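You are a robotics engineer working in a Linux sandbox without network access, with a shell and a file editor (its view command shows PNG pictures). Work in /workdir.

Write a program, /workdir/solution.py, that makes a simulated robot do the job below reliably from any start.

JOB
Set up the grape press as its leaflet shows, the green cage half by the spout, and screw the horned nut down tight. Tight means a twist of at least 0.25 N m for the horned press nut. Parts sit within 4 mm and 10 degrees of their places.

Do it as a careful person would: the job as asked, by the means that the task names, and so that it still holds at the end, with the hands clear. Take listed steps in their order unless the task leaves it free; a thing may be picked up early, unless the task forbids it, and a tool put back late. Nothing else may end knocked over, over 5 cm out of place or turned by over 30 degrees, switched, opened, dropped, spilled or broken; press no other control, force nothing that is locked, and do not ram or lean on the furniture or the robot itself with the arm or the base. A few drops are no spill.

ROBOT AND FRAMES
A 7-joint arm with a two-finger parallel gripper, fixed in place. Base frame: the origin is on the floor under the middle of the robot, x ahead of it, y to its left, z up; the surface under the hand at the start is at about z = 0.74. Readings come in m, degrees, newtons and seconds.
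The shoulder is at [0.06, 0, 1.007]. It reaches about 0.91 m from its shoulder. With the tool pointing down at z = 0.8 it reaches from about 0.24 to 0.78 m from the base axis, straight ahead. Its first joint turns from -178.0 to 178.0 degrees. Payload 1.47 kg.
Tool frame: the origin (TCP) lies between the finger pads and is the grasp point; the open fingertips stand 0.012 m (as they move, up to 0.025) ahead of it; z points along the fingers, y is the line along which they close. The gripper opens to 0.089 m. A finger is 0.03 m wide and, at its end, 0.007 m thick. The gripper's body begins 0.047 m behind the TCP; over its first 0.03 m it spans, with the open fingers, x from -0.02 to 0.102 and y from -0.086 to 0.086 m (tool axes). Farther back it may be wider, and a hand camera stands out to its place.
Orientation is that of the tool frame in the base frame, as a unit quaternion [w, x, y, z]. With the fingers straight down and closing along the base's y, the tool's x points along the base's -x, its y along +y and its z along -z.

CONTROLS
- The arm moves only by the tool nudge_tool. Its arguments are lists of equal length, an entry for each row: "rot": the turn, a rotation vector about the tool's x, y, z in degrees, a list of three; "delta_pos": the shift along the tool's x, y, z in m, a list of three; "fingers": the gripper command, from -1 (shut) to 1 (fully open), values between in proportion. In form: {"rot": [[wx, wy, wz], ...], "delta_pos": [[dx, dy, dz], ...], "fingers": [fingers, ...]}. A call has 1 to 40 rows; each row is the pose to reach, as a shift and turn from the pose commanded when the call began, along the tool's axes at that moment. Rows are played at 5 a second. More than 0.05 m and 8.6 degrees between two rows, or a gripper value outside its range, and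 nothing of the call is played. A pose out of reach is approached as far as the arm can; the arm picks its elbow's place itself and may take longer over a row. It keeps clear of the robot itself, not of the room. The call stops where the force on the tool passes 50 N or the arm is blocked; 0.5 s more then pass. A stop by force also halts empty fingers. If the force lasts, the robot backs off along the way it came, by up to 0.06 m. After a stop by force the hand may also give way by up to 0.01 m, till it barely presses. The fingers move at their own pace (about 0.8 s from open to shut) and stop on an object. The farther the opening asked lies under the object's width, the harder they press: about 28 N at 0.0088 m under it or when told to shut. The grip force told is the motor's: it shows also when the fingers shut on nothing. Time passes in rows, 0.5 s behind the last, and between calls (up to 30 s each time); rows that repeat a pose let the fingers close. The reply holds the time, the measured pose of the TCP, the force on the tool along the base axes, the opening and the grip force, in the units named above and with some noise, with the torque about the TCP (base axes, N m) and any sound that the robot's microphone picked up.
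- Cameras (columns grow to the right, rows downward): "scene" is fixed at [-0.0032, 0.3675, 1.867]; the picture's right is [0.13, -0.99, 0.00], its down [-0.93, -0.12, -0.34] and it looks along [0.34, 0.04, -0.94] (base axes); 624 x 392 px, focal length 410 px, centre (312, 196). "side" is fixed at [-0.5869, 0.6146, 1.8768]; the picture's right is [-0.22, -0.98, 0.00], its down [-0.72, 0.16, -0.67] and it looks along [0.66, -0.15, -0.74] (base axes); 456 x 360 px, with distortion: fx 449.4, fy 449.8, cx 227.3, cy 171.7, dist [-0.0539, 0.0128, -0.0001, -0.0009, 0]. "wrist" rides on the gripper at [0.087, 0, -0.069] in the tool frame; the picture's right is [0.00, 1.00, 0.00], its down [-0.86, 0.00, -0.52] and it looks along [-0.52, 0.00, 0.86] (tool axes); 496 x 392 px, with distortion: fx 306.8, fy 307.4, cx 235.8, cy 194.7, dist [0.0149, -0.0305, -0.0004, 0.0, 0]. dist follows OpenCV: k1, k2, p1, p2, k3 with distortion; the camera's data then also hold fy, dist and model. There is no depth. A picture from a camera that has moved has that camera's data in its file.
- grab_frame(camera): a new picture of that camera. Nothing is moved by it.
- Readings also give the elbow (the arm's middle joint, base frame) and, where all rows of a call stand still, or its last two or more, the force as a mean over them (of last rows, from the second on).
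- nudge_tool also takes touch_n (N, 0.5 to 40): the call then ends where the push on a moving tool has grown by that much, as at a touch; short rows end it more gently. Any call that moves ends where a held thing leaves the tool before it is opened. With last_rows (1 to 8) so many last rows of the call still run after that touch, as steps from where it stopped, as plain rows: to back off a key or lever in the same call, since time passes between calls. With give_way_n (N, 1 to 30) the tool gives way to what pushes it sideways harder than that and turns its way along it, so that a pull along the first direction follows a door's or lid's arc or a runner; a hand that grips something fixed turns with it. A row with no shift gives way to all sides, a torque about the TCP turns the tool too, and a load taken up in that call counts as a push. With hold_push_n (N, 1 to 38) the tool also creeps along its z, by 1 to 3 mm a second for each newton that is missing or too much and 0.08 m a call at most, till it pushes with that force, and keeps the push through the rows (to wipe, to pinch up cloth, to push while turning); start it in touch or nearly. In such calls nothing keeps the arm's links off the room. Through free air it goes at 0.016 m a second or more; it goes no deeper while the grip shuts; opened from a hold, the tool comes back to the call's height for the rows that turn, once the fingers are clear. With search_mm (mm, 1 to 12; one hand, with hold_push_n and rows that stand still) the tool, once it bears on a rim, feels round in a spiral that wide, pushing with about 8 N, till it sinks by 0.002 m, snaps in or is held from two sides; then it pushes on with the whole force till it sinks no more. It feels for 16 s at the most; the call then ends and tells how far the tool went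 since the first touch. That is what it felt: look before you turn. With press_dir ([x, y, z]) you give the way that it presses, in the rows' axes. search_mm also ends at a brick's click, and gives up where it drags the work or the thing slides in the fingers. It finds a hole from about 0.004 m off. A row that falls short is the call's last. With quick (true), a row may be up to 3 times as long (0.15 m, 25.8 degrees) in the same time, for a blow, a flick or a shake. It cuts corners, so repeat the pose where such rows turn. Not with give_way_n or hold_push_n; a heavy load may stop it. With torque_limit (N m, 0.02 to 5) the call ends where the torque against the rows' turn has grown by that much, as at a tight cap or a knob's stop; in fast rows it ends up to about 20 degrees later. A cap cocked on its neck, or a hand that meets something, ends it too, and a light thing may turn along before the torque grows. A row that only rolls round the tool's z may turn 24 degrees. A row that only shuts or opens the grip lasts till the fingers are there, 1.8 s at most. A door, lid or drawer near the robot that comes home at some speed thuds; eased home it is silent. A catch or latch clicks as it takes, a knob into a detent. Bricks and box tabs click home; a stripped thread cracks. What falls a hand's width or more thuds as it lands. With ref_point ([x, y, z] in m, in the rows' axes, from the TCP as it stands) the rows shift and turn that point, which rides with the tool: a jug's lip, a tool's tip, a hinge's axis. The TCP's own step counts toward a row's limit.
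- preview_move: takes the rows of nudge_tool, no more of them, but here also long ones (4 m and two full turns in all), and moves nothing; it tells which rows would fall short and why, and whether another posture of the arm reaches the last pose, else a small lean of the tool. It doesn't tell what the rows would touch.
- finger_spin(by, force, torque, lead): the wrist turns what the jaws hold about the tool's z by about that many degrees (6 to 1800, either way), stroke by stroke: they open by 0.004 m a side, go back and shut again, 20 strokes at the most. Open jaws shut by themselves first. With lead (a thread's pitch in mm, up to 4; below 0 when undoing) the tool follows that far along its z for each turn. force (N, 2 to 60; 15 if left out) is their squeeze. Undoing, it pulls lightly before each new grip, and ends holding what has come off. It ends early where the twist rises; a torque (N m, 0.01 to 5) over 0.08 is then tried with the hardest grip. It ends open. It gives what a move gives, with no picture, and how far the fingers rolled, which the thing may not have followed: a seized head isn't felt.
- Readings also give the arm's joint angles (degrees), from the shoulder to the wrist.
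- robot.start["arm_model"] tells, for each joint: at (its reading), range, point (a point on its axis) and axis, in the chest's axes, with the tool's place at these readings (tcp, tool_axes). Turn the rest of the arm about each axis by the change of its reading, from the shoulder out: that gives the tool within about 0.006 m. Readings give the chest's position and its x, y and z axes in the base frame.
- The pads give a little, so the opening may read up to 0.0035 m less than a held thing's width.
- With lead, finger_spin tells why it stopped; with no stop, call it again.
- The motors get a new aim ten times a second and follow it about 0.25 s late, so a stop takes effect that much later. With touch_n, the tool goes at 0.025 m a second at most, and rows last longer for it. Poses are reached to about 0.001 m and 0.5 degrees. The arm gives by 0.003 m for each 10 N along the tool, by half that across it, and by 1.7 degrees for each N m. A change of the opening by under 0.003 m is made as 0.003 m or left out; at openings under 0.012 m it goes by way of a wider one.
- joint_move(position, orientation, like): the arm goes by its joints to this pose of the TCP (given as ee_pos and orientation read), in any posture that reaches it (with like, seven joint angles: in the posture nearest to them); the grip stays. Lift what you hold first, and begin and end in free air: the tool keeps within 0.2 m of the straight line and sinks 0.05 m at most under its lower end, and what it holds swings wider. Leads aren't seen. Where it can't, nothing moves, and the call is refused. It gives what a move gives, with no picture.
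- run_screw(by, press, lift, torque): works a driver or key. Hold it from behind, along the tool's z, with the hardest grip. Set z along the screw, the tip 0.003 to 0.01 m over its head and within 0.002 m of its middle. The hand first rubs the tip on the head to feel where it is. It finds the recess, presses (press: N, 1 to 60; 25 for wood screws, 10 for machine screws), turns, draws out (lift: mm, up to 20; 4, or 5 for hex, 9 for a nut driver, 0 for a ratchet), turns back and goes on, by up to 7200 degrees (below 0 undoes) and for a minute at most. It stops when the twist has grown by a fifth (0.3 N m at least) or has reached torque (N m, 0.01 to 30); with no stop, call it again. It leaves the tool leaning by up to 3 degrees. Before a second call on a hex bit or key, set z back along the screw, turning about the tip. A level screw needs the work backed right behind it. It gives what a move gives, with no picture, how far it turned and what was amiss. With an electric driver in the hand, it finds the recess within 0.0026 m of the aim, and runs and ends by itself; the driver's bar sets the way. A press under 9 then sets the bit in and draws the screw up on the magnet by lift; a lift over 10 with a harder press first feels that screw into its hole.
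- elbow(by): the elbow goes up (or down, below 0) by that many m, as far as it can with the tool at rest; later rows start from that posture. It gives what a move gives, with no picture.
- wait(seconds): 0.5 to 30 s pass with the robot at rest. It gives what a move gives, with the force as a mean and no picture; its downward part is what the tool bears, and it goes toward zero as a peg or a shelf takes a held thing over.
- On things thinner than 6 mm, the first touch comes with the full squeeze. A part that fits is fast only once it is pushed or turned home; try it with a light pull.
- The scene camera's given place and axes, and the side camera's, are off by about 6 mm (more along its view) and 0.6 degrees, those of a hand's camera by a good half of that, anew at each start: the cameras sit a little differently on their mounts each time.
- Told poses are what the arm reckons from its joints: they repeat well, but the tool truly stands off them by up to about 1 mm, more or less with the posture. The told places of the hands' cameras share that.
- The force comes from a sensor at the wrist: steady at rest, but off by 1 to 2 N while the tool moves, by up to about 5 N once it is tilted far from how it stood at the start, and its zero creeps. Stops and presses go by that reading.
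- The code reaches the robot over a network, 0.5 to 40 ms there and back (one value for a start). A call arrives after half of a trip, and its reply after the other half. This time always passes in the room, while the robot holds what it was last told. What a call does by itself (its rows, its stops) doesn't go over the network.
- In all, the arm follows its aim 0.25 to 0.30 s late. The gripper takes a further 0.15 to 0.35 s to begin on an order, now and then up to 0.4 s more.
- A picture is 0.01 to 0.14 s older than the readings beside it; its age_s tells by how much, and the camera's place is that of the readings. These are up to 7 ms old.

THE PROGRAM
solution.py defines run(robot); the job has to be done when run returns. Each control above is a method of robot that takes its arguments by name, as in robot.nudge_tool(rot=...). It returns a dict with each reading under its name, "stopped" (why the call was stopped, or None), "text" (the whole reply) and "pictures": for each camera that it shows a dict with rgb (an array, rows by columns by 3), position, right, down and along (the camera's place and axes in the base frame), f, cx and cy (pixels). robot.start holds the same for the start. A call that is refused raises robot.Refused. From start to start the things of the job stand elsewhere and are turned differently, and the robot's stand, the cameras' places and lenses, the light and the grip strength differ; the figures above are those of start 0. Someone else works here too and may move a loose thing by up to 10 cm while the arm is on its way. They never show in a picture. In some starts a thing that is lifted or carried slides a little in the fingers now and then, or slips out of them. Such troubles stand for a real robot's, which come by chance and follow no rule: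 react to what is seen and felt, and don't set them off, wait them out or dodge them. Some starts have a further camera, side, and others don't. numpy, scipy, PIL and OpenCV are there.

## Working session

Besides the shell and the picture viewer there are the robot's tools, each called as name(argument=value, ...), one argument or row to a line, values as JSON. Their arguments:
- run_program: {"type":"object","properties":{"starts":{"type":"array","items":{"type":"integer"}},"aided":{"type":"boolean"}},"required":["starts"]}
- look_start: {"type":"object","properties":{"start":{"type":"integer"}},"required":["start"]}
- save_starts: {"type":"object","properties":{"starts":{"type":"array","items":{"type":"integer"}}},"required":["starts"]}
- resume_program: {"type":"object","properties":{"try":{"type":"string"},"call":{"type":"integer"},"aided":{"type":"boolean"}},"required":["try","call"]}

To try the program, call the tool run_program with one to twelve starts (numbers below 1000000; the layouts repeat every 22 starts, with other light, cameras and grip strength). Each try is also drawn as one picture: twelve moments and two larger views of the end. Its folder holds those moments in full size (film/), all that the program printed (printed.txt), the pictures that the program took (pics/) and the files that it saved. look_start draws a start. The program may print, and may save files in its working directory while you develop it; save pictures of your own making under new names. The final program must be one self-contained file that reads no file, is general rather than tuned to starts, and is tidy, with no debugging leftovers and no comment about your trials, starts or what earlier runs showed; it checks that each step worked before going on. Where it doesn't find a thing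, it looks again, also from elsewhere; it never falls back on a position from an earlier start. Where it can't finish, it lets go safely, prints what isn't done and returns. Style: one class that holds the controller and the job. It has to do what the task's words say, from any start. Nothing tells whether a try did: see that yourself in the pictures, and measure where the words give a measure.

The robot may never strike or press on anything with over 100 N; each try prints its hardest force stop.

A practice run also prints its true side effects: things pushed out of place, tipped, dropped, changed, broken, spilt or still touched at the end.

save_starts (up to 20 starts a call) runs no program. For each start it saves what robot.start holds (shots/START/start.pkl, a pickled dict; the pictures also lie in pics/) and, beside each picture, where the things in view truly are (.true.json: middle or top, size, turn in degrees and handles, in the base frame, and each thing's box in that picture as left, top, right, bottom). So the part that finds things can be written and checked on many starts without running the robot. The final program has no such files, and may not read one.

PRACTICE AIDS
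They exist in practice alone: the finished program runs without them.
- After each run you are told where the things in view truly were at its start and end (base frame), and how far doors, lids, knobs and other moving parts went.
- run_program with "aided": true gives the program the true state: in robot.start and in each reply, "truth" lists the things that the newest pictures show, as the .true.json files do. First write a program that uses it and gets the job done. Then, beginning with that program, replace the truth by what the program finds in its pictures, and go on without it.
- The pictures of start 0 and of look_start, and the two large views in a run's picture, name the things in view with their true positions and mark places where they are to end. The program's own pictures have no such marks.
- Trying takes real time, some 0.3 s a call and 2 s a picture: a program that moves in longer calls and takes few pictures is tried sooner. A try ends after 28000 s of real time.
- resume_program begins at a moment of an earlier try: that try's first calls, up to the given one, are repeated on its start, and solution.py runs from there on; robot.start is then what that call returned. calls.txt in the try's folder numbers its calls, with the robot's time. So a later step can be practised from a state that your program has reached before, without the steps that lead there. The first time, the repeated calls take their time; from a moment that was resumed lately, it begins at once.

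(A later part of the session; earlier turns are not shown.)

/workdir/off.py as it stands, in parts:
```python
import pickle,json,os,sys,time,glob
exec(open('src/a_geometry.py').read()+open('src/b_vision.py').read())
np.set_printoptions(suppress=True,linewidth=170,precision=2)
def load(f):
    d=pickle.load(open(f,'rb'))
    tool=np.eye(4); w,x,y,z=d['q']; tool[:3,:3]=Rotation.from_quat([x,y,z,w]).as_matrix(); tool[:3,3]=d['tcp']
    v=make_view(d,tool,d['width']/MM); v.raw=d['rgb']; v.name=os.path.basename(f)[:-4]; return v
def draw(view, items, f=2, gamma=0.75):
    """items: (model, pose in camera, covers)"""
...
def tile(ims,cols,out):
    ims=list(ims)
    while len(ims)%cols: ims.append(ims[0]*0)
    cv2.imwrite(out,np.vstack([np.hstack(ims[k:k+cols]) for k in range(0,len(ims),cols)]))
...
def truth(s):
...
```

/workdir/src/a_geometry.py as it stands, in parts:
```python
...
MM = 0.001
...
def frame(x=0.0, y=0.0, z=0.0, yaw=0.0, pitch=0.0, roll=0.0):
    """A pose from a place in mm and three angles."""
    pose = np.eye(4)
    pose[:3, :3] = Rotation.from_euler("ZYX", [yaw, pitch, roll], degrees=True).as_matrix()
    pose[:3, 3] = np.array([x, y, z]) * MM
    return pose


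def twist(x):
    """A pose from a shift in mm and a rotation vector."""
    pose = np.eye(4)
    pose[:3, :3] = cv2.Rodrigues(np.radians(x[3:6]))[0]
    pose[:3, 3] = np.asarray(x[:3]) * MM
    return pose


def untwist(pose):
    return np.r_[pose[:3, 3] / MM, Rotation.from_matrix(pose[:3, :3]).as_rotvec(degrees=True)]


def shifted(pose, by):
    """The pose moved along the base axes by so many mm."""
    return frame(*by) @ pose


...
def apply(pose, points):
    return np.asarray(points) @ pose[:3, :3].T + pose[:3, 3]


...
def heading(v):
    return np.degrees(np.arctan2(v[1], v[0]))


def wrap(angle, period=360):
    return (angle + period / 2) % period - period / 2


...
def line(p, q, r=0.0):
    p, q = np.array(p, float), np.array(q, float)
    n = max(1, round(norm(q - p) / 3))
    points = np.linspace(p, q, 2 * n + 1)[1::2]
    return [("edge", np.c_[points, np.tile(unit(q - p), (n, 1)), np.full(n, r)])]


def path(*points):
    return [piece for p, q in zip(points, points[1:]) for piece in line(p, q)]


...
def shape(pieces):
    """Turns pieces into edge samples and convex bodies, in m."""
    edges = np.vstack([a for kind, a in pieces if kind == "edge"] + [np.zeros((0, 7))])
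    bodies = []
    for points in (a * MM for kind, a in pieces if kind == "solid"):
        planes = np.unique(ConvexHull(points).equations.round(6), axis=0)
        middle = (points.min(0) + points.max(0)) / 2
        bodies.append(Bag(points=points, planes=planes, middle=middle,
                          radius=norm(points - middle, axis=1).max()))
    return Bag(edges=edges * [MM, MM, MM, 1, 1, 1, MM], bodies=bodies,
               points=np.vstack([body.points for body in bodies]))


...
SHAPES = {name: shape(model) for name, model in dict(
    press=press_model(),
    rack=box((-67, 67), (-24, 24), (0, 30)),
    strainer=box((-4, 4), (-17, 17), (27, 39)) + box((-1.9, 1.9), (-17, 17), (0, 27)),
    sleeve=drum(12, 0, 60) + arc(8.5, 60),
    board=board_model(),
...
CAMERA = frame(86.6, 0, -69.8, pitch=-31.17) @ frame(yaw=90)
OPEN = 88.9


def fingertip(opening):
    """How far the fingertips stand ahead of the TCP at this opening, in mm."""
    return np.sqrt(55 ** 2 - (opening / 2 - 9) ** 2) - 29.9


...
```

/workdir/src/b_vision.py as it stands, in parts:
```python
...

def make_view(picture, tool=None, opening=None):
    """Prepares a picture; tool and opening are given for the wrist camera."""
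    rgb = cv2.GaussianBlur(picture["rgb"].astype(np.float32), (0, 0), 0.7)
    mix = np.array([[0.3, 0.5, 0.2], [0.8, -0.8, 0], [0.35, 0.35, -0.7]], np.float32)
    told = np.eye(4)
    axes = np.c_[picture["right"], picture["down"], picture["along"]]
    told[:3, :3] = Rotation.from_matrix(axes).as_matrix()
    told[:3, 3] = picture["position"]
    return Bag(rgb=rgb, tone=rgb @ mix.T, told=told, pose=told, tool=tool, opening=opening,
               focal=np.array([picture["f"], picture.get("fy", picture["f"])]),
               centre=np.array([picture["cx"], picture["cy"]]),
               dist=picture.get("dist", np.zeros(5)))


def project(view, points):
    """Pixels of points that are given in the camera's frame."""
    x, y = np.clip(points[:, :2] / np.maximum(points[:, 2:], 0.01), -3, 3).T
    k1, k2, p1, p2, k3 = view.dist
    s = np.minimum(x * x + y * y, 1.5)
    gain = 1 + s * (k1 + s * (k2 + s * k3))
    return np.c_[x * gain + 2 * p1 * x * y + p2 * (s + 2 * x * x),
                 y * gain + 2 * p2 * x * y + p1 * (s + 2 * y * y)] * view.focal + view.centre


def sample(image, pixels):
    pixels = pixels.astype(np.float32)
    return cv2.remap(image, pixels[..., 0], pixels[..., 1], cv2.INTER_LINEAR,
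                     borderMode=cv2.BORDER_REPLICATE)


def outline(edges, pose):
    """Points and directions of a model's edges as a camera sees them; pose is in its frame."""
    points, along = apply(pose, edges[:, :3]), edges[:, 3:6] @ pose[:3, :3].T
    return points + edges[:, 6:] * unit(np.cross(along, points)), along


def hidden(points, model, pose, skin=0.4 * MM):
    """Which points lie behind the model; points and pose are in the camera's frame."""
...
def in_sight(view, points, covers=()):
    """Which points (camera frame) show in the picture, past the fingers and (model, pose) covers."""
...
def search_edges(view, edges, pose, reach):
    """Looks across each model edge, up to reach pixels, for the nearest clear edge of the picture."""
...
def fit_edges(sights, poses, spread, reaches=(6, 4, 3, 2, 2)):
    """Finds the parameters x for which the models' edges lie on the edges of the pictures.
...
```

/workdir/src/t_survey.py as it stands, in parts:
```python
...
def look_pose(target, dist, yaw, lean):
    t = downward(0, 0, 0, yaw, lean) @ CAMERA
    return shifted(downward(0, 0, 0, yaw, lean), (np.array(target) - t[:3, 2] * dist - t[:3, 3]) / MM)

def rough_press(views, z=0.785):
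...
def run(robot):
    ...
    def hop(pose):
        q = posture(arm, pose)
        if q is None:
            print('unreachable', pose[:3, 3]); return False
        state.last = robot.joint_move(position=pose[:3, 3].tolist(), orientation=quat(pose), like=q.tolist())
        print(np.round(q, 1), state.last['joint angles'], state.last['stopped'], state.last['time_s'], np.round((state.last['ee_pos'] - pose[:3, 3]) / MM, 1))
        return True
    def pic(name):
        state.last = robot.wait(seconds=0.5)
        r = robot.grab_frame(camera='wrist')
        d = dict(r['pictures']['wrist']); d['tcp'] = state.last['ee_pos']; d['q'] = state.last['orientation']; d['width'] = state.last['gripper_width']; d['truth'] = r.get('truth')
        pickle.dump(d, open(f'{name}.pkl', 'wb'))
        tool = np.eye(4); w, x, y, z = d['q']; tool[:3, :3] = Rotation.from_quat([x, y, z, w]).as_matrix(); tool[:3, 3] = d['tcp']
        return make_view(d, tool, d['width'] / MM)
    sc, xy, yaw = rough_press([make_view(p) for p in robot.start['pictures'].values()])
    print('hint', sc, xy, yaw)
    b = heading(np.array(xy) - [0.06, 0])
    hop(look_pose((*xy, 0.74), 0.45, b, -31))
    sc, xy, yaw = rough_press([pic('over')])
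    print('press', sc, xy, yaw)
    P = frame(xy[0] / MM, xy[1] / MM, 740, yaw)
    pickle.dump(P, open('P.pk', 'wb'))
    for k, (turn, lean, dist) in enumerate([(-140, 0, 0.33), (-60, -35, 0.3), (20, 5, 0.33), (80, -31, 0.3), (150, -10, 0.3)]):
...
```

```bash
cd /workdir && python3 - <<'EOF'
s=open('src/t_survey.py').read()
i=s.index("    sc, xy, yaw = rough_press([make_view(p)")
s=s[:i].replace("        print(np.round(q, 1)","        0 and print(np.round(q, 1)")+'''
    np.set_printoptions(suppress=True,precision=2,linewidth=150)
    P=frame(375,445.5,740,-135)
    for turn in (-100,30):
        goal=look_pose((0.375,0.445,0.79),0.3,45+turn,-20); hop(goal)
        for k in range(6):
            if k==3: state.last=robot.nudge_tool(rot=[[0,0,0]]*2,delta_pos=[[0,0,0.01]]*2,fingers=[1,1]); goal=goal@frame(0,0,10)
            a=np.array(state.last['ee_pos'])
            v=pic('x')
            f=fit_edges([(v,SHAPES['press'],[])],lambda x:[inv(v.pose)@P@twist(x)],[5,5,5,0,0,1],(9,6,4,3,2,2))
            print(state.last['time_s'],'before',(a-goal[:3,3])/MM,'tcp',untwist(inv(goal)@v.tool),'cam',untwist(inv(goal)@v.told@inv(CAMERA)),'press',f.x[[0,1,2,5]])
'''
open('solution.py','w').write(open('src/a_geometry.py').read()+open('src/b_vision.py').read()+s)
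EOF
```

```text
(no output)
```

run_program(
  starts=[8],
)

```text
start 8: the program ran to its end; ended at 24 s after 28 calls; force stops 0; side effects: none; picture: runs/010_start8/film.png
truly, at the start (base frame, m): black-banded cage half middle [0.298, 0.627, 0.781], turned -53.0 degrees; green-banded cage half middle [0.171, 0.565, 0.781], turned -51.0 degrees; half-moon board middle [0.519, 0.371, 0.756], turned -41.0 degrees; half-moon board middle [0.745, 0.225, 0.756], turned -79.0 degrees; press block middle [0.449, 0.29, 0.752], turned 39.0 degrees; press block middle [0.482, 0.238, 0.752], turned 48.0 degrees; press block middle [0.525, 0.217, 0.752], turned 46.0 degrees; press block middle [0.563, 0.185, 0.752], turned 40.0 degrees; press block middle [0.601, 0.131, 0.752], turned 40.0 degrees; press block middle [0.639, 0.043, 0.752], turned 26.0 degrees; spindle sleeve middle [0.357, 0.295, 0.77], turned -25.0 degrees; red pressure plate middle [0.101, 0.478, 0.75], turned -47.0 degrees; brass thrust ring middle [0.247, 0.429, 0.744], turned -80.0 degrees; cage pin middle [0.428, 0.144, 0.779], turned -45.0 degrees; cage pin middle [0.459, 0.114, 0.779], turned -45.0 degrees; brass spout strainer middle [0.495, 0.078, 0.775], turned 45.0 degrees
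truly, at the end (base frame, m): black-banded cage half middle [0.298, 0.627, 0.781], turned -53.0 degrees; green-banded cage half middle [0.171, 0.565, 0.781], turned -51.0 degrees; half-moon board middle [0.519, 0.371, 0.756], turned -41.0 degrees; half-moon board middle [0.745, 0.225, 0.756], turned -79.0 degrees; press block middle [0.449, 0.29, 0.752], turned 39.0 degrees; press block middle [0.482, 0.238, 0.752], turned 48.0 degrees; press block middle [0.525, 0.217, 0.752], turned 46.0 degrees; press block middle [0.563, 0.185, 0.752], turned 40.0 degrees; press block middle [0.601, 0.131, 0.752], turned 40.0 degrees; press block middle [0.639, 0.043, 0.752], turned 26.0 degrees; spindle sleeve middle [0.357, 0.295, 0.77], turned -25.0 degrees; red pressure plate middle [0.101, 0.478, 0.75], turned -47.0 degrees; brass thrust ring middle [0.247, 0.429, 0.744], turned -80.0 degrees; cage pin middle [0.428, 0.144, 0.779], turned -45.0 degrees; cage pin middle [0.459, 0.114, 0.779], turned -45.0 degrees; brass spout strainer middle [0.495, 0.078, 0.775], turned 45.0 degrees
7.0 before [ 0.15 -0.3  -0.21] tcp [ 0.32  0.11  0.34 -0.06 -0.23 -0.17] cam [ 0.99 -0.48  0.59 -0.12 -0.2  -0.17] press [ 1.65 -1.28  3.05 -0.32]
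8.1 before [ 0.15 -0.4  -0.21] tcp [ 0.32  0.11  0.34 -0.06 -0.23 -0.17] cam [ 0.99 -0.48  0.59 -0.12 -0.2  -0.17] press [ 1.66 -1.27  3.06 -0.31]
9.2 before [ 0.15 -0.4  -0.21] tcp [ 0.28  0.11  0.43 -0.06 -0.23 -0.17] cam [ 0.99 -0.48  0.59 -0.12 -0.2  -0.17] press [ 1.66 -1.26  3.06 -0.32]
11.2 before [-0.01 -0.6   0.69] tcp [ 0.6   0.43 -0.41 -0.06 -0.23 -0.17] cam [ 1.34  0.08 -0.03 -0.11 -0.2  -0.2 ] press [ 1.73 -1.02  3.08 -0.32]
12.3 before [-0.11 -0.6   0.59] tcp [ 0.6   0.43 -0.41 -0.06 -0.23 -0.17] cam [ 1.37  0.07 -0.12 -0.11 -0.2  -0.2 ] press [ 1.72 -1.03  3.17 -0.31]
13.3 before [-0.11 -0.6   0.59] tcp [ 0.6   0.43 -0.41 -0.06 -0.23 -0.17] cam [ 1.37  0.07 -0.12 -0.11 -0.2  -0.2 ] press [ 1.73 -1.04  3.18 -0.31]
18.1 before [ 0.24  0.21 -0.01] tcp [-0.3  -0.17 -0.21  0.05 -0.04  0.2 ] cam [ 0.05  0.57 -0.26  0.1   0.02  0.21] press [ 0.3   3.25  3.16 -0.54]
19.2 before [-0.26 -0.29  0.09] tcp [-0.3  -0.17 -0.21  0.05 -0.04  0.2 ] cam [ 0.14  0.54 -0.23  0.1   0.02  0.21] press [ 0.24  3.16  3.17 -0.54]
20.3 before [-0.26 -0.29  0.09] tcp [-0.3  -0.17 -0.21  0.05 -0.04  0.2 ] cam [ 0.05  0.57 -0.26  0.1   0.02  0.21] press [ 0.31  3.23  3.18 -0.54]
22.3 before [-0.24  0.21  0.09] tcp [ 0.13 -0.17 -0.16  0.05 -0.04  0.2 ] cam [ 0.85  0.44 -0.17  0.08  0.03  0.19] press [-0.31  3.05  3.24 -0.54]
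23.4 before [-0.14  0.11  0.19] tcp [ 0.13 -0.17 -0.16  0.05 -0.04  0.2 ] cam [ 0.84  0.53 -0.07  0.08  0.03  0.19] press [-0.36  3.1   3.18 -0.54]
24.5 before [-0.14  0.11  0.19] tcp [ 0.13 -0.17 -0.16  0.05 -0.04  0.2 ] cam [ 0.84  0.53 -0.07  0.08  0.03  0.19] press [-0.37  3.1   3.18 -0.54]
```

```bash
cd /workdir && cat > t2.py <<'EOF'
from off import *
M=SHAPES['press']
for s in (0,2,3,4,5,6,7,8,9,10):
    r=f'runs/009_start{s}'; P,D=pickle.load(open(r+'/PD.pk','rb'))
    views=[load(f) for f in [r+'/over.pkl']+sorted(glob.glob(r+'/cal*.pkl'))+[r+f'/sur{k}.pkl' for k in (2,3,4,5)] if os.path.exists(f)]
    out=[]
    for mode in (0,1):
        B=[]
        for v in views:
            T=v.told.copy()
            if mode:
                t=T@inv(CAMERA); t[:3,3]=v.tool[:3,3]; T=t@CAMERA
            B.append(T)
        def poses(x): return [inv(shifted(T@D@twist(x[6:12]),x[12+3*i:15+3*i]))@P@twist(x[:6]) for i,T in enumerate(B)]
        f=fit_edges([(v,M,[]) for v in views],poses,[6,6,6,0,0,3]+[4]*3+[.5]*3+[.5]*3*len(views),(4,3,2,2))
        Q=P@twist(f.x[:6]); out.append(f'{f.mean:.2f} {Q[:3,3]/MM} {f.x[12:].reshape(-1,3).std(0)}')
    print(s,' | '.join(out))
EOF
python3 t2.py
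```

```text
0 0.75 [374.72 447.15 739.42] [0.2  0.24 0.21] | 0.75 [375.   446.34 739.19] [0.21 0.2  0.21]
2 0.77 [374.26 445.02 740.37] [0.2  0.27 0.24] | 0.77 [373.73 445.51 740.03] [0.23 0.28 0.19]
3 0.74 [375.54 445.31 737.79] [0.36 0.34 0.22] | 0.74 [375.94 445.94 737.26] [0.4  0.36 0.16]
4 0.87 [373.25 444.28 740.23] [0.17 0.23 0.21] | 0.87 [374.04 444.99 739.54] [0.19 0.24 0.19]
5 0.82 [304.35 515.7  740.28] [0.11 0.23 0.2 ] | 0.82 [304.78 515.83 739.55] [0.14 0.12 0.2 ]
6 0.80 [376.02 446.29 739.88] [0.09 0.14 0.08] | 0.79 [375.01 445.85 739.76] [0.07 0.15 0.08]
7 0.86 [529.28  -0.65 740.34] [0.18 0.09 0.22] | 0.86 [529.27  -0.08 740.31] [0.11 0.09 0.17]
8 0.84 [375.54 445.26 740.03] [0.14 0.09 0.13] | 0.84 [374.88 445.3  739.32] [0.1  0.11 0.12]
9 0.76 [375.04 444.74 739.9 ] [0.17 0.14 0.25] | 0.76 [375.34 444.24 739.41] [0.13 0.12 0.27]
10 0.82 [374.91 444.87 739.5 ] [0.12 0.07 0.15] | 0.82 [374.99 445.58 739.12] [0.07 0.07 0.15]
```

```bash
cd /workdir && python3 - <<'EOF'
s=open('src/b_vision.py').read()
old=s[s.index('def make_view'):s.index('def project')]
new='''def make_view(picture, tcp=None, opening=None):
    """Prepares a picture; for the wrist camera, the TCP's place and the opening come with it."""
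    rgb = cv2.GaussianBlur(picture["rgb"].astype(np.float32), (0, 0), 0.7)
    mix = np.array([[0.3, 0.5, 0.2], [0.8, -0.8, 0], [0.35, 0.35, -0.7]], np.float32)
    pose, tool = np.eye(4), None
    axes = np.c_[picture["right"], picture["down"], picture["along"]]
    pose[:3, :3] = Rotation.from_matrix(axes).as_matrix()
    pose[:3, 3] = picture["position"]
    if tcp is not None:
        tool = pose @ inv(CAMERA)
        tool[:3, 3] = tcp
    return Bag(rgb=rgb, tone=rgb @ mix.T, pose=pose, tool=tool, opening=opening,
               focal=np.array([picture["f"], picture.get("fy", picture["f"])]),
               centre=np.array([picture["cx"], picture["cy"]]),
               dist=picture.get("dist", np.zeros(5)))


'''
open('src/b_vision.py','w').write(s.replace(old,new))
s=open('off.py').read()
s=s.replace("""    tool=np.eye(4); w,x,y,z=d['q']; tool[:3,:3]=Rotation.from_quat([x,y,z,w]).as_matrix(); tool[:3,3]=d['tcp']
    v=make_view(d,tool,d['width']/MM);""","""    v=make_view(d,d['tcp'],d['width']/MM); v.pose=v.tool@CAMERA;""")
open('off.py','w').write(s)
EOF
cat > t2.py <<'EOF'
from off import *
import copy
M=SHAPES['press']
def fing(p):
    m=[]
    for s in (1,-1):
        m+=line((-15+p[0],s*44.45,7),(-15+p[0],s*44.45,-17))+line((-10,s*44.45,11+p[1]),(11,s*44.45,11+p[1]))
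        for k in range(3): m+=line((14,s*(47+k),11+p[2]),(14,s*(48+k),11+p[2]))
        m+=line((16,s*(50.5+p[3]),7),(16,s*(50.5+p[3]),-5))+line((8,s*(56.5+p[4]),-4),(8,s*(56.5+p[4]),-25))
    return Bag(edges=np.vstack([a for k,a in m])*[MM,MM,MM,1,1,1,MM],bodies=[])
data=[]
for s in (0,2,3,4,5,6,7,8,9,10):
    r=f'runs/009_start{s}'; P,D=pickle.load(open(r+'/PD.pk','rb'))
    views=[load(f) for f in [r+'/over.pkl']+sorted(glob.glob(r+'/cal*.pkl'))+[r+f'/sur{k}.pkl' for k in (2,3,4,5)] if os.path.exists(f)]
    P[2,3]=0.740
    def poses(x): return [inv(shifted(v.pose@D@twist(x[6:12]),x[12+3*i:15+3*i]))@P@twist(x[:6]) for i,v in enumerate(views)]
    f=fit_edges([(v,M,[]) for v in views],poses,[6,6,0,0,0,3]+[4]*3+[.5]*3+[.3]*3*len(views),(6,4,3,2,2))
    D=D@twist(f.x[6:12])
    allv=[load(f) for f in glob.glob(r+'/*.pkl')]
    b=copy.copy(views[0]); b.tool=None; b.tone=np.mean([v.tone for v in allv],0); b.raw=np.mean([v.raw for v in allv],0)
    data.append((s,b,inv(CAMERA@D)))
p=np.array([0,0,0,0.,0])
for reach in (7,5,3,3):
    E=fing(p).edges; R=[]
    for s,b,T in data:
        uv,n,off,w=search_edges(b,E,T,reach)
        J=np.array([((project(b,outline(fing(p+d*.01).edges,T)[0])-uv)*n).sum(1)*100 for d in np.eye(5)]).T
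        R.append(np.linalg.lstsq(J,off,rcond=None)[0])
    p=p+np.median(R,0)
print(p);print(np.array(R))
F=fing(p)
for s,b,T in data:
    f=fit_edges([(b,F,[])],lambda x:[inv(twist(x))@T],[3,3,3,0,0,0],(7,5,3,2,2)); print(s,f.x[:3],f.mean)
tile([draw(b,[(F,T,[])],3)[690:] for s,b,T in data[:3]],1,'v/a.png')
EOF
python3 t2.py
```

```text
[ 0.79 -0.77  0.62  1.04  2.  ]
[[ 0.55  0.08  0.62  0.19  0.22]
 [-0.3   0.15 -0.19 -0.17 -0.17]
 [ 0.9  -0.27  0.52  0.47  0.51]
 [-0.2  -0.68 -0.98 -0.1  -0.11]
 [ 0.04  0.15  0.22  0.06  0.07]
 [ 0.2   0.19  0.45  0.07  0.09]
 [-0.49 -0.05 -0.61 -0.34 -0.36]
 [-0.03  0.05 -0.04 -0.06 -0.07]
 [-0.12 -0.59 -0.8  -0.09 -0.12]
 [ 0.17 -0.07  0.04  0.08  0.08]]
0 [-0.06  0.35  0.07] 0.9532795548439026
2 [ 0.1  -0.14 -0.23] 0.9694598913192749
3 [-0.3   0.46  0.62] 0.9532653093338013
4 [-0.14 -0.52  0.53] 0.9848054647445679
5 [-0.12  0.13 -0.08] 0.9763535857200623
6 [-0.12  0.25 -0.13] 0.96821129322052
7 [-0.14 -0.44 -0.2 ] 0.9751605987548828
8 [-0.01 -0.04 -0.07] 0.9812064170837402
9 [-0.28 -0.44  0.5 ] 0.9589000940322876
10 [-0.13  0.06  0.12] 0.9723199009895325
```

```bash
cd /workdir && cat > src/c_find.py <<'EOF'


# ---------------------------------------------------------------- finding parts

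def kind(count, colour, face, period, foot=0):
    """count: how many there are; face: the height of the face that shows from above;
    period: the turn after which it looks the same (0 if round); foot: its height over the table."""
    return Bag(count=count, colour=colour, face=face, period=period, foot=foot)


KINDS = dict(press=kind(1, "red", 46, 360), rack=kind(1, "wood", 30, 180),
             green=kind(1, "wood", 82, 360), black=kind(1, "wood", 82, 360),
             board=kind(2, "wood", 14, 360), block=kind(6, "wood", 24, 180),
             plate=kind(1, "red", 13, 180), nut=kind(1, "dark", 22, 180),
             strainer=kind(1, "shiny", 39, 180, foot=16), pin=kind(2, "shiny", 77, 0),
             ring=kind(1, "shiny", 9, 0), sleeve=kind(1, "hollow", 60, 0))
CELL = 2 * MM


def colour_map(view, name):
    """How well each pixel has the named colour (0 to 1), judged against the table's own."""
    r, g, b = np.log(view.rgb + 8).transpose(2, 0, 1)
    layers = np.array([r - b, r - 2 * g + b, (r + g + b) / 3])
    upper = layers[:, :len(r) * 5 // 8].reshape(3, -1)
    table = np.median(upper[:, upper[0] <= np.percentile(upper[0], 35)], axis=1)
    warm, red, light = layers - table[:, None, None]

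    def ramp(values, low, high):
        return np.clip((values - low) / (high - low), 0, 1)

    return dict(red=lambda: ramp(red, 0.2, 0.35),
                wood=lambda: ramp(warm, 0.3, 0.5) * ramp(red, 0.42, 0.27),
                green=lambda: ramp(red, -0.15, -0.3) * ramp(light, 0.2, 0),
                shiny=lambda: np.maximum(ramp(red, -0.2, -0.33), ramp(light, 0.25, 0.42)),
                dark=lambda: ramp(light, -0.15, -0.4) * ramp(warm, 0.6, 0.4),
                hollow=lambda: ramp(light, -0.5, -1.0))[name]().astype(np.float32)


def mosaic(views, colour, height):
    """Lays the views flat on a level plane. The layers are the colour and the edges' direction."""
    feet = [view.pose[:3, 3] + view.pose[:3, 2] * (height - view.pose[2, 3]) / view.pose[2, 2]
            for view in views]
    extent = [min(0.9, 0.85 * norm(foot - view.pose[:3, 3])) for foot, view in zip(feet, views)]
    low = np.min([foot[:2] - e for foot, e in zip(feet, extent)], axis=0)
    high = np.max([foot[:2] + e for foot, e in zip(feet, extent)], axis=0)
    total = np.zeros((*((high - low) / CELL + 2).astype(int), 4), np.float32)
    for view, foot, e in zip(views, feet, extent):
        (i, j), n = ((foot[:2] - e - low) / CELL).astype(int), int(2 * e / CELL)
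        grid = np.stack(np.mgrid[i:i + n, j:j + n], axis=2).reshape(-1, 2) * CELL + low
        points = apply(inv(view.pose), np.c_[grid, np.full(len(grid), height)])
        pixels = project(view, points).reshape(n, n, 2)
        steepness = (view.pose[2, 3] - height) / norm(points, axis=1)
        weight = (in_sight(view, points) * steepness ** 6).reshape(n, n, 1)
        dx, dy = np.gradient(sample(view.tone, pixels), axis=(0, 1))
        energy = (dx * dx + dy * dy).sum(2) + 30
        layers = [sample(colour_map(view, colour), pixels), (dx * dx - dy * dy).sum(2) / energy,
                  2 * (dx * dy).sum(2) / energy, np.ones((n, n))]
        total[i:i + n, j:j + n] += np.dstack(layers) * weight
    return total[..., :3] / (total[..., 3:] + 0.002), low


@lru_cache(maxsize=None)
def template(name, yaw):
    """What the mosaic looks like round a part that stands at this yaw."""
    model, face, turn = SHAPES[name], KINDS[name].face * MM, frame(yaw=yaw)
    half = int(norm(model.points[:, :2], axis=1).max() / CELL) + 6
    inside = np.zeros((2 * half + 1, 2 * half + 1), np.uint8)
    for body in model.bodies:
        if abs(body.points[:, 2].max() - face) < 0.018:
            rim = apply(turn, body.points)[:, 1::-1] / CELL + half
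            cv2.fillConvexPoly(inside, cv2.convexHull((rim * 16).astype(np.int32)), 1, shift=4)
    core = cv2.erode(inside, np.ones((2, 2) if name == "nut" else (3, 3), np.uint8))
    around = cv2.dilate(inside, np.ones((9, 9), np.uint8)) - cv2.dilate(inside, np.ones((3, 3), np.uint8))
    layers = np.zeros((*inside.shape, 3), np.float32)
    layers[..., 0] = core / core.sum() - 0.7 * around / around.sum()
    above = frame(z=-5000) @ turn
    points, along = outline(model.edges, above)
    keep = (abs(points[:, 2] + 5 - face) < 0.0095) & (abs(along[:, 2]) < 0.5)
    keep[keep] = ~hidden(points[keep], model, above)
    angle = 2 * np.arctan2(along[keep, 1], along[keep, 0])
    i, j = (points[keep, :2] / CELL + half).round().astype(int).T
    np.add.at(layers[..., 1:], (i, j), -np.c_[np.cos(angle), np.sin(angle)] / keep.sum())
    return layers


def candidates(name, views, table, most):
    """The places where the views look most like this part, as (score, pose), the best first."""
    part = KINDS[name]
    layers, low = mosaic(views, part.colour, table + (part.foot + part.face) * MM)
    yaws = np.arange(0, part.period, 5) if part.period else [0]
    half = len(template(name, 0)) // 2
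    layers = np.pad(layers, ((half, half), (half, half), (0, 0)))
    best, turned = -np.inf, 0
    for yaw in yaws:
        score = cv2.matchTemplate(layers, template(name, yaw), cv2.TM_CCORR)
        best, turned = np.maximum(best, score), np.where(score > best, yaw, turned)
    found = []
    for _ in range(most):
        i, j = np.unravel_index(best.argmax(), best.shape)
        x, y = (low + np.array([i, j]) * CELL) / MM
        found.append((float(best[i, j]), frame(x, y, table / MM + part.foot, turned[i, j])))
        best[max(0, i - 8):i + 9, max(0, j - 8):j + 9] = -1
    return found


def fit_part(name, pose, views, others, spread, reaches=(5, 4, 3, 2, 2)):
    """Refines a part's pose in the views; others are the things that may hide it."""
    backs = [inv(view.pose) for view in views]
    sights = [(view, SHAPES[name], [(SHAPES[o.name], back @ o.pose) for o in others])
              for view, back in zip(views, backs)]
    fit = fit_edges(sights, lambda x: [back @ pose @ twist(x) for back in backs], spread, reaches)
    fit.pose = pose @ twist(fit.x)
    return fit
EOF
python3 - <<'EOF'
s=open('/workdir/off.py').read()
s=s.replace("+open('src/b_vision.py').read())","+open('src/b_vision.py').read()+open('src/c_find.py').read())")
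open('/workdir/off.py','w').write(s)
s=open('/workdir/src/a_geometry.py').read()
s=s.replace('''    return Bag(edges=edges * [MM, MM, MM, 1, 1, 1, MM], bodies=bodies,
               points=np.vstack([body.points for body in bodies]))''','''    return Bag(edges=edges * [MM, MM, MM, 1, 1, 1, MM], bodies=bodies,
               points=np.vstack([body.points for body in bodies] + [np.zeros((0, 3))]))''')
s=s.replace('''OPEN = 88.9
''','''OPEN = 88.9
OPEN_FINGERS = shape([piece for s in (1, -1) for piece in (
    line((-14.2, s * 44.45, 7), (-14.2, s * 44.45, -17))
    + line((-10, s * 44.45, 10.2), (11, s * 44.45, 10.2))
    + path(*[(14, s * y, 11.6) for y in (47, 48, 49, 50)])
    + line((16, s * 51.5, 7), (16, s * 51.5, -5)))])
''')
open('/workdir/src/a_geometry.py','w').write(s)
EOF
cat > t1.py <<'EOF'
from off import *
import copy
def calibrate(views,P):
    M=SHAPES['press']
    bare=copy.copy(views[0]); bare.tool=None; bare.tone=np.mean([v.tone for v in views],0)
    f=fit_edges([(bare,OPEN_FINGERS,[])],lambda x:[inv(CAMERA@twist(x))],[4,4,4,0,0,0],(24,16,10,6,4,3,2))
    mount=CAMERA@twist(f.x); a=f.mean
    f=fit_edges([(v,M,[]) for v in views[:1]],lambda x:[inv(v.tool@mount)@P@twist(x) for v in views[:1]],[8,8,4,0,0,3],(8,6,4,3,2)); P=P@twist(f.x)
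    def poses(x):
        m=mount@twist(x[6:12]); Q=P@twist(x[:6])
        return [inv(m)]+[inv(shifted(v.tool@m,x[12+3*i:15+3*i]))@Q for i,v in enumerate(views)]
    f=fit_edges([(bare,OPEN_FINGERS,[])]+[(v,M,[]) for v in views],poses,[6,6,6,0,0,3]+[2]*3+[.5]*3+[.2]*3*len(views),(10,8,6,4,3,2,2))
    return P@twist(f.x[:6]),mount@twist(f.x[6:12]),f,a
if __name__=='__main__':
  for s in range(11):
    r=f'runs/009_start{s}'
    views=[load(f) for f in [r+'/over.pkl']+sorted(glob.glob(r+'/cal*.pkl'))]
    t=time.time()
    sc,P=candidates('press',views[:1],0.74,1)[0]; t1=time.time()-t
    P,mount,f,a=calibrate(views,P)
    print(s,round(sc,2),round(a,2),f.support,P[:3,3]/MM,round(heading(P[:,0]),2),untwist(inv(CAMERA)@mount),abs(f.x[12:]).max().round(2),round(t1,1),round(time.time()-t,1))
    pickle.dump((P,mount),open(r+'/PD.pk','wb'))
EOF
python3 t1.py
```

```text
0 1.68 0.94 [0.87 0.82 0.7  0.78 0.76 0.77 0.72] [374.99 446.28 739.39] -135.0 [-0.26  2.62  2.41 -0.2   0.17 -0.04] 0.31 1.5 1.9
1 1.74 0.75 [0.77 0.88 0.82 0.86 0.86 0.88 0.82] [374.42 446.35 740.4 ] -135.07 [-2.23  3.4   1.1  -0.1  -0.11 -0.17] 0.27 1.2 1.6
2 1.72 0.96 [0.96 0.82 0.75 0.77 0.82 0.78 0.71] [373.72 445.48 740.25] -134.82 [-1.96 -0.9   1.57  0.17 -0.13  0.05] 0.4 1.2 1.7
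3 1.7 0.94 [0.52 0.79 0.67 0.78 0.74 0.79 0.7 ] [376.04 445.77 737.3 ] -134.84 [-1.33 -0.92  3.17  0.25  0.15 -0.29] 0.33 1.2 1.7
4 1.88 0.98 [0.98 0.92 0.85 0.9  0.87 0.9  0.84] [374.05 445.04 739.5 ] -135.14 [-1.47 -3.92 -3.36  0.15  0.29  0.01] 0.26 1.2 1.7
5 1.83 0.97 [0.97 0.86 0.81 0.81 0.85 0.76] [304.76 515.8  739.85] -135.22 [ 1.47  1.85 -5.98  0.1   0.22  0.17] 0.17 1.1 1.5
6 1.82 0.74 [0.95 0.84 0.76 0.81 0.81 0.82 0.79] [375.01 445.83 740.01] -134.92 [-3.31  1.53 -3.75  0.43  0.53  0.2 ] 0.17 1.2 1.7
7 1.83 0.75 [0.97 0.9  0.83 0.88 0.85 0.87 0.84] [529.24  -0.1  740.26] -179.88 [-1.18  0.14 -1.89  0.11  0.35  0.3 ] 0.18 1.2 1.7
8 1.75 0.75 [0.97 0.89 0.82 0.88 0.84 0.87 0.8 ] [374.87 445.25 739.7 ] -135.04 [-0.65 -0.04  2.58  0.4  -0.25 -0.42] 0.19 1.2 1.7
9 1.72 0.95 [0.95 0.8  0.74 0.78 0.8  0.8  0.66] [375.32 444.19 739.48] -135.07 [ 4.09 -0.46  2.53  0.14 -0.07  0.02] 0.23 1.2 1.8
10 1.77 0.74 [0.96 0.86 0.79 0.84 0.81 0.87 0.79] [374.97 445.54 739.52] -134.99 [-0.26  0.75  0.85  0.06 -0.44 -0.31] 0.14 1.3 1.9
```

```bash
cd /workdir && sed -i 's/\[.2\]\*3\*len(views)/[.5]*3*len(views)/' t1.py && python3 t1.py | cut -c1-150 && cat > t3.py <<'EOF'
from off import *
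for s in map(int,sys.argv[1:]):
    r=f'runs/009_start{s}'; P,mount=pickle.load(open(r+'/PD.pk','rb'))
    views=[load(f) for f in sorted(glob.glob(r+'/sur*.pkl'))]
    for v in views: v.pose=v.tool@mount
    tr=truth(s); known=[Bag(name='press',pose=P)]
    print('start',s)
    for name in list(KINDS)[1:]:
        t=time.time(); k=KINDS[name]; c=candidates(name,views,P[2,3],k.count+2); t1=time.time()-t
        out=[]
        for sc,T in c:
            f=fit_part(name,T,views,known,[3,3,.5,0,0,4 if k.period else 0])
            e=[(norm(f.pose[:2,3]-U[:2,3])/MM,wrap(heading(f.pose[:,0])-heading(U[:,0]),k.period or 1e-9)) for n,U in tr if n==name]
            e=min(e) if e else (-1,0)
            out.append(f'{sc:.2f}/{f.mean:.2f}'+(f'({e[0]:.1f},{e[1]:.0f})' if e[0]<10 else '(x)'))
        print('  ',name,' '.join(out),f'{t1:.1f} {time.time()-t:.1f}s')
EOF
python3 t3.py 0 3 4
```

```text
0 1.68 0.94 [0.94 0.82 0.7  0.21 0.76 0.3  0.72] [375.64 446.92 739.94] -134.83 [-0.55  2.8   2.08 -0.23  0.25 -0.18] 2.17 1.5 2.1
1 1.74 0.75 [0.97 0.88 0.83 0.86 0.86 0.88 0.82] [374.4  446.3  740.82] -135.01 [-2.37  3.59  0.68 -0.09 -0.1  -0.23] 0.41 1.2 1.8
2 1.72 0.96 [0.96 0.82 0.75 0.77 0.83 0.78 0.71] [373.72 445.49 740.29] -134.87 [-1.87 -0.9   1.53  0.17 -0.15  0.09] 0.43 1.2 1.7
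3 1.7 0.94 [0.94 0.78 0.68 0.78 0.73 0.8  0.71] [375.95 445.7  739.13] -134.94 [-1.14  0.35  1.28  0.38  0.11 -0.18] 0.74 1.2 1.8
4 1.88 0.98 [0.98 0.91 0.85 0.9  0.88 0.9  0.84] [374.04 445.08 739.45] -135.11 [-1.5  -3.99 -3.35  0.15  0.29 -0.02] 0.34 1.2 1.7
5 1.83 0.97 [0.97 0.86 0.81 0.81 0.85 0.76] [304.75 515.77 739.98] -135.2 [ 1.45  1.86 -6.11  0.1   0.23  0.15] 0.26 1.2 1.6
6 1.82 0.74 [0.95 0.84 0.75 0.81 0.81 0.82 0.79] [374.99 445.83 740.1 ] -134.94 [-3.26  1.54 -3.83  0.43  0.51  0.22] 0.26 1.2 1.6
7 1.83 0.75 [0.97 0.9  0.83 0.88 0.85 0.87 0.84] [529.26  -0.07 740.22] -179.93 [-1.11  0.11 -1.87  0.11  0.32  0.34] 0.26 1.2 1.7
8 1.75 0.75 [0.97 0.89 0.82 0.88 0.84 0.87 0.8 ] [374.85 445.25 739.95] -135.07 [-0.57  0.    2.35  0.39 -0.27 -0.39] 0.29 1.1 1.6
9 1.72 0.95 [0.95 0.8  0.73 0.78 0.8  0.8  0.67] [375.33 444.23 739.47] -135.05 [ 4.04 -0.46  2.52  0.15 -0.06 -0.  ] 0.44 1.2 1.8
10 1.77 0.74 [0.96 0.86 0.79 0.84 0.81 0.87 0.79] [374.96 445.52 739.79] -134.98 [-0.29  0.81  0.59  0.06 -0.44 -0.32] 0.26 1.3 1.9
start 0
   rack 1.68/0.76(-1.0,0) 1.33/0.29(-1.0,0) 1.24/0.32(-1.0,0) 2.0 2.2s
   green 1.32/0.42(x) 1.20/0.46(1.3,0) 0.53/0.08(x) 2.3 2.7s
   black 1.52/0.45(1.6,0) 1.41/0.43(x) 0.60/0.07(x) 2.2 2.5s
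   board 1.79/0.68(1.1,0) 1.73/0.63(1.3,-0) 1.10/0.17(x) 1.03/0.19(x) 4.0 4.2s
   block 1.86/0.66(0.8,0) 1.85/0.68(0.2,0) 1.84/0.70(0.9,0) 1.82/0.85(0.3,0) 1.75/0.77(1.1,1) 1.74/0.72(0.7,0) 1.23/0.23(x) 1.23/0.46(x) 1.8 2.2s
   plate 1.52/0.70(0.9,0) 0.80/0.27(x) 0.73/0.28(x) 1.8 2.0s
   nut 1.37/0.67(-1.0,0) 0.74/0.12(-1.0,0) 0.72/0.10(-1.0,0) 1.9 2.1s
   strainer 1.71/0.43(2.5,-88) 1.47/0.23(x) 1.40/0.15(x) 1.9 2.1s
   pin 1.65/0.52(1.6,0) 1.62/0.43(0.7,0) 1.42/0.22(x) 1.17/0.16(x) 0.3 0.4s
   ring 1.77/0.91(0.8,0) 0.91/0.27(x) 0.86/0.26(x) 0.4 0.5s
   sleeve 1.38/0.74(0.4,-0) 1.12/0.19(x) 0.95/0.11(x) 0.3 0.4s
start 3
   rack 1.64/0.71(-1.0,0) 1.32/0.23(-1.0,0) 1.22/0.28(-1.0,0) 2.1 2.2s
   green 1.16/0.39(x) 1.10/0.40(1.1,0) 0.52/0.07(x) 2.3 2.6s
   black 1.38/0.42(0.4,-1) 1.30/0.36(x) 0.61/0.07(x) 2.1 2.5s
   board 1.79/0.63(1.1,0) 1.61/0.55(1.0,0) 1.08/0.20(x) 1.03/0.16(x) 3.6 3.8s
   block 1.82/0.85(1.6,-0) 1.81/0.72(1.1,0) 1.80/0.71(1.1,-0) 1.80/0.76(1.3,-0) 1.78/0.76(1.2,-0) 1.77/0.65(0.3,0) 1.23/0.56(x) 1.20/0.57(x) 1.5 1.9s
   plate 1.64/0.78(0.8,0) 0.84/0.31(x) 0.83/0.30(x) 1.6 1.8s
   nut 1.34/0.61(-1.0,0) 0.76/0.10(-1.0,0) 0.72/0.12(-1.0,0) 1.7 1.8s
   strainer 1.72/0.49(2.7,-88) 1.25/0.22(x) 1.24/0.46(x) 1.7 1.8s
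   pin 1.72/0.48(1.9,0) 1.70/0.45(0.8,0) 1.32/0.20(x) 1.09/0.08(x) 0.3 0.4s
   ring 1.76/0.86(0.6,-0) 0.88/0.23(x) 0.81/0.18(x) 0.3 0.4s
   sleeve 1.39/0.68(0.9,-0) 1.14/0.20(x) 0.97/0.21(x) 0.3 0.4s
start 4
   rack 1.68/0.83(-1.0,0) 1.40/0.48(-1.0,0) 1.28/0.52(-1.0,0) 2.0 2.2s
   green 1.32/0.63(0.7,-0) 1.14/0.52(x) 0.52/0.08(x) 3.4 3.8s
   black 1.53/0.60(x) 1.29/0.52(1.2,18) 0.61/0.11(x) 3.7 4.0s
   board 1.84/0.78(1.3,-0) 1.81/0.85(0.9,0) 1.10/0.24(x) 1.05/0.29(x) 3.8 4.0s
   block 1.86/0.78(1.1,0) 1.84/0.72(1.1,-0) 1.84/0.85(1.0,-0) 1.83/0.90(1.3,-0) 1.82/0.90(1.9,-0) 1.72/0.77(0.6,-0) 1.23/0.55(x) 1.23/0.57(x) 1.6 2.0s
   plate 1.68/0.86(0.8,0) 0.82/0.32(x) 0.81/0.33(x) 1.6 1.8s
   nut 1.37/0.77(-1.0,0) 0.77/0.14(-1.0,0) 0.75/0.17(-1.0,0) 1.7 1.8s
   strainer 1.66/0.50(1.3,-88) 1.32/0.35(x) 1.29/0.39(x) 1.6 1.7s
   pin 1.64/0.58(0.6,0) 1.49/0.65(1.8,0) 1.14/0.38(x) 1.08/0.15(x) 0.2 0.4s
   ring 1.66/0.86(1.1,0) 1.01/0.23(x) 0.87/0.27(x) 0.4 0.4s
   sleeve 1.46/0.75(0.7,-0) 1.15/0.26(x) 0.99/0.37(x) 0.3 0.4s
```

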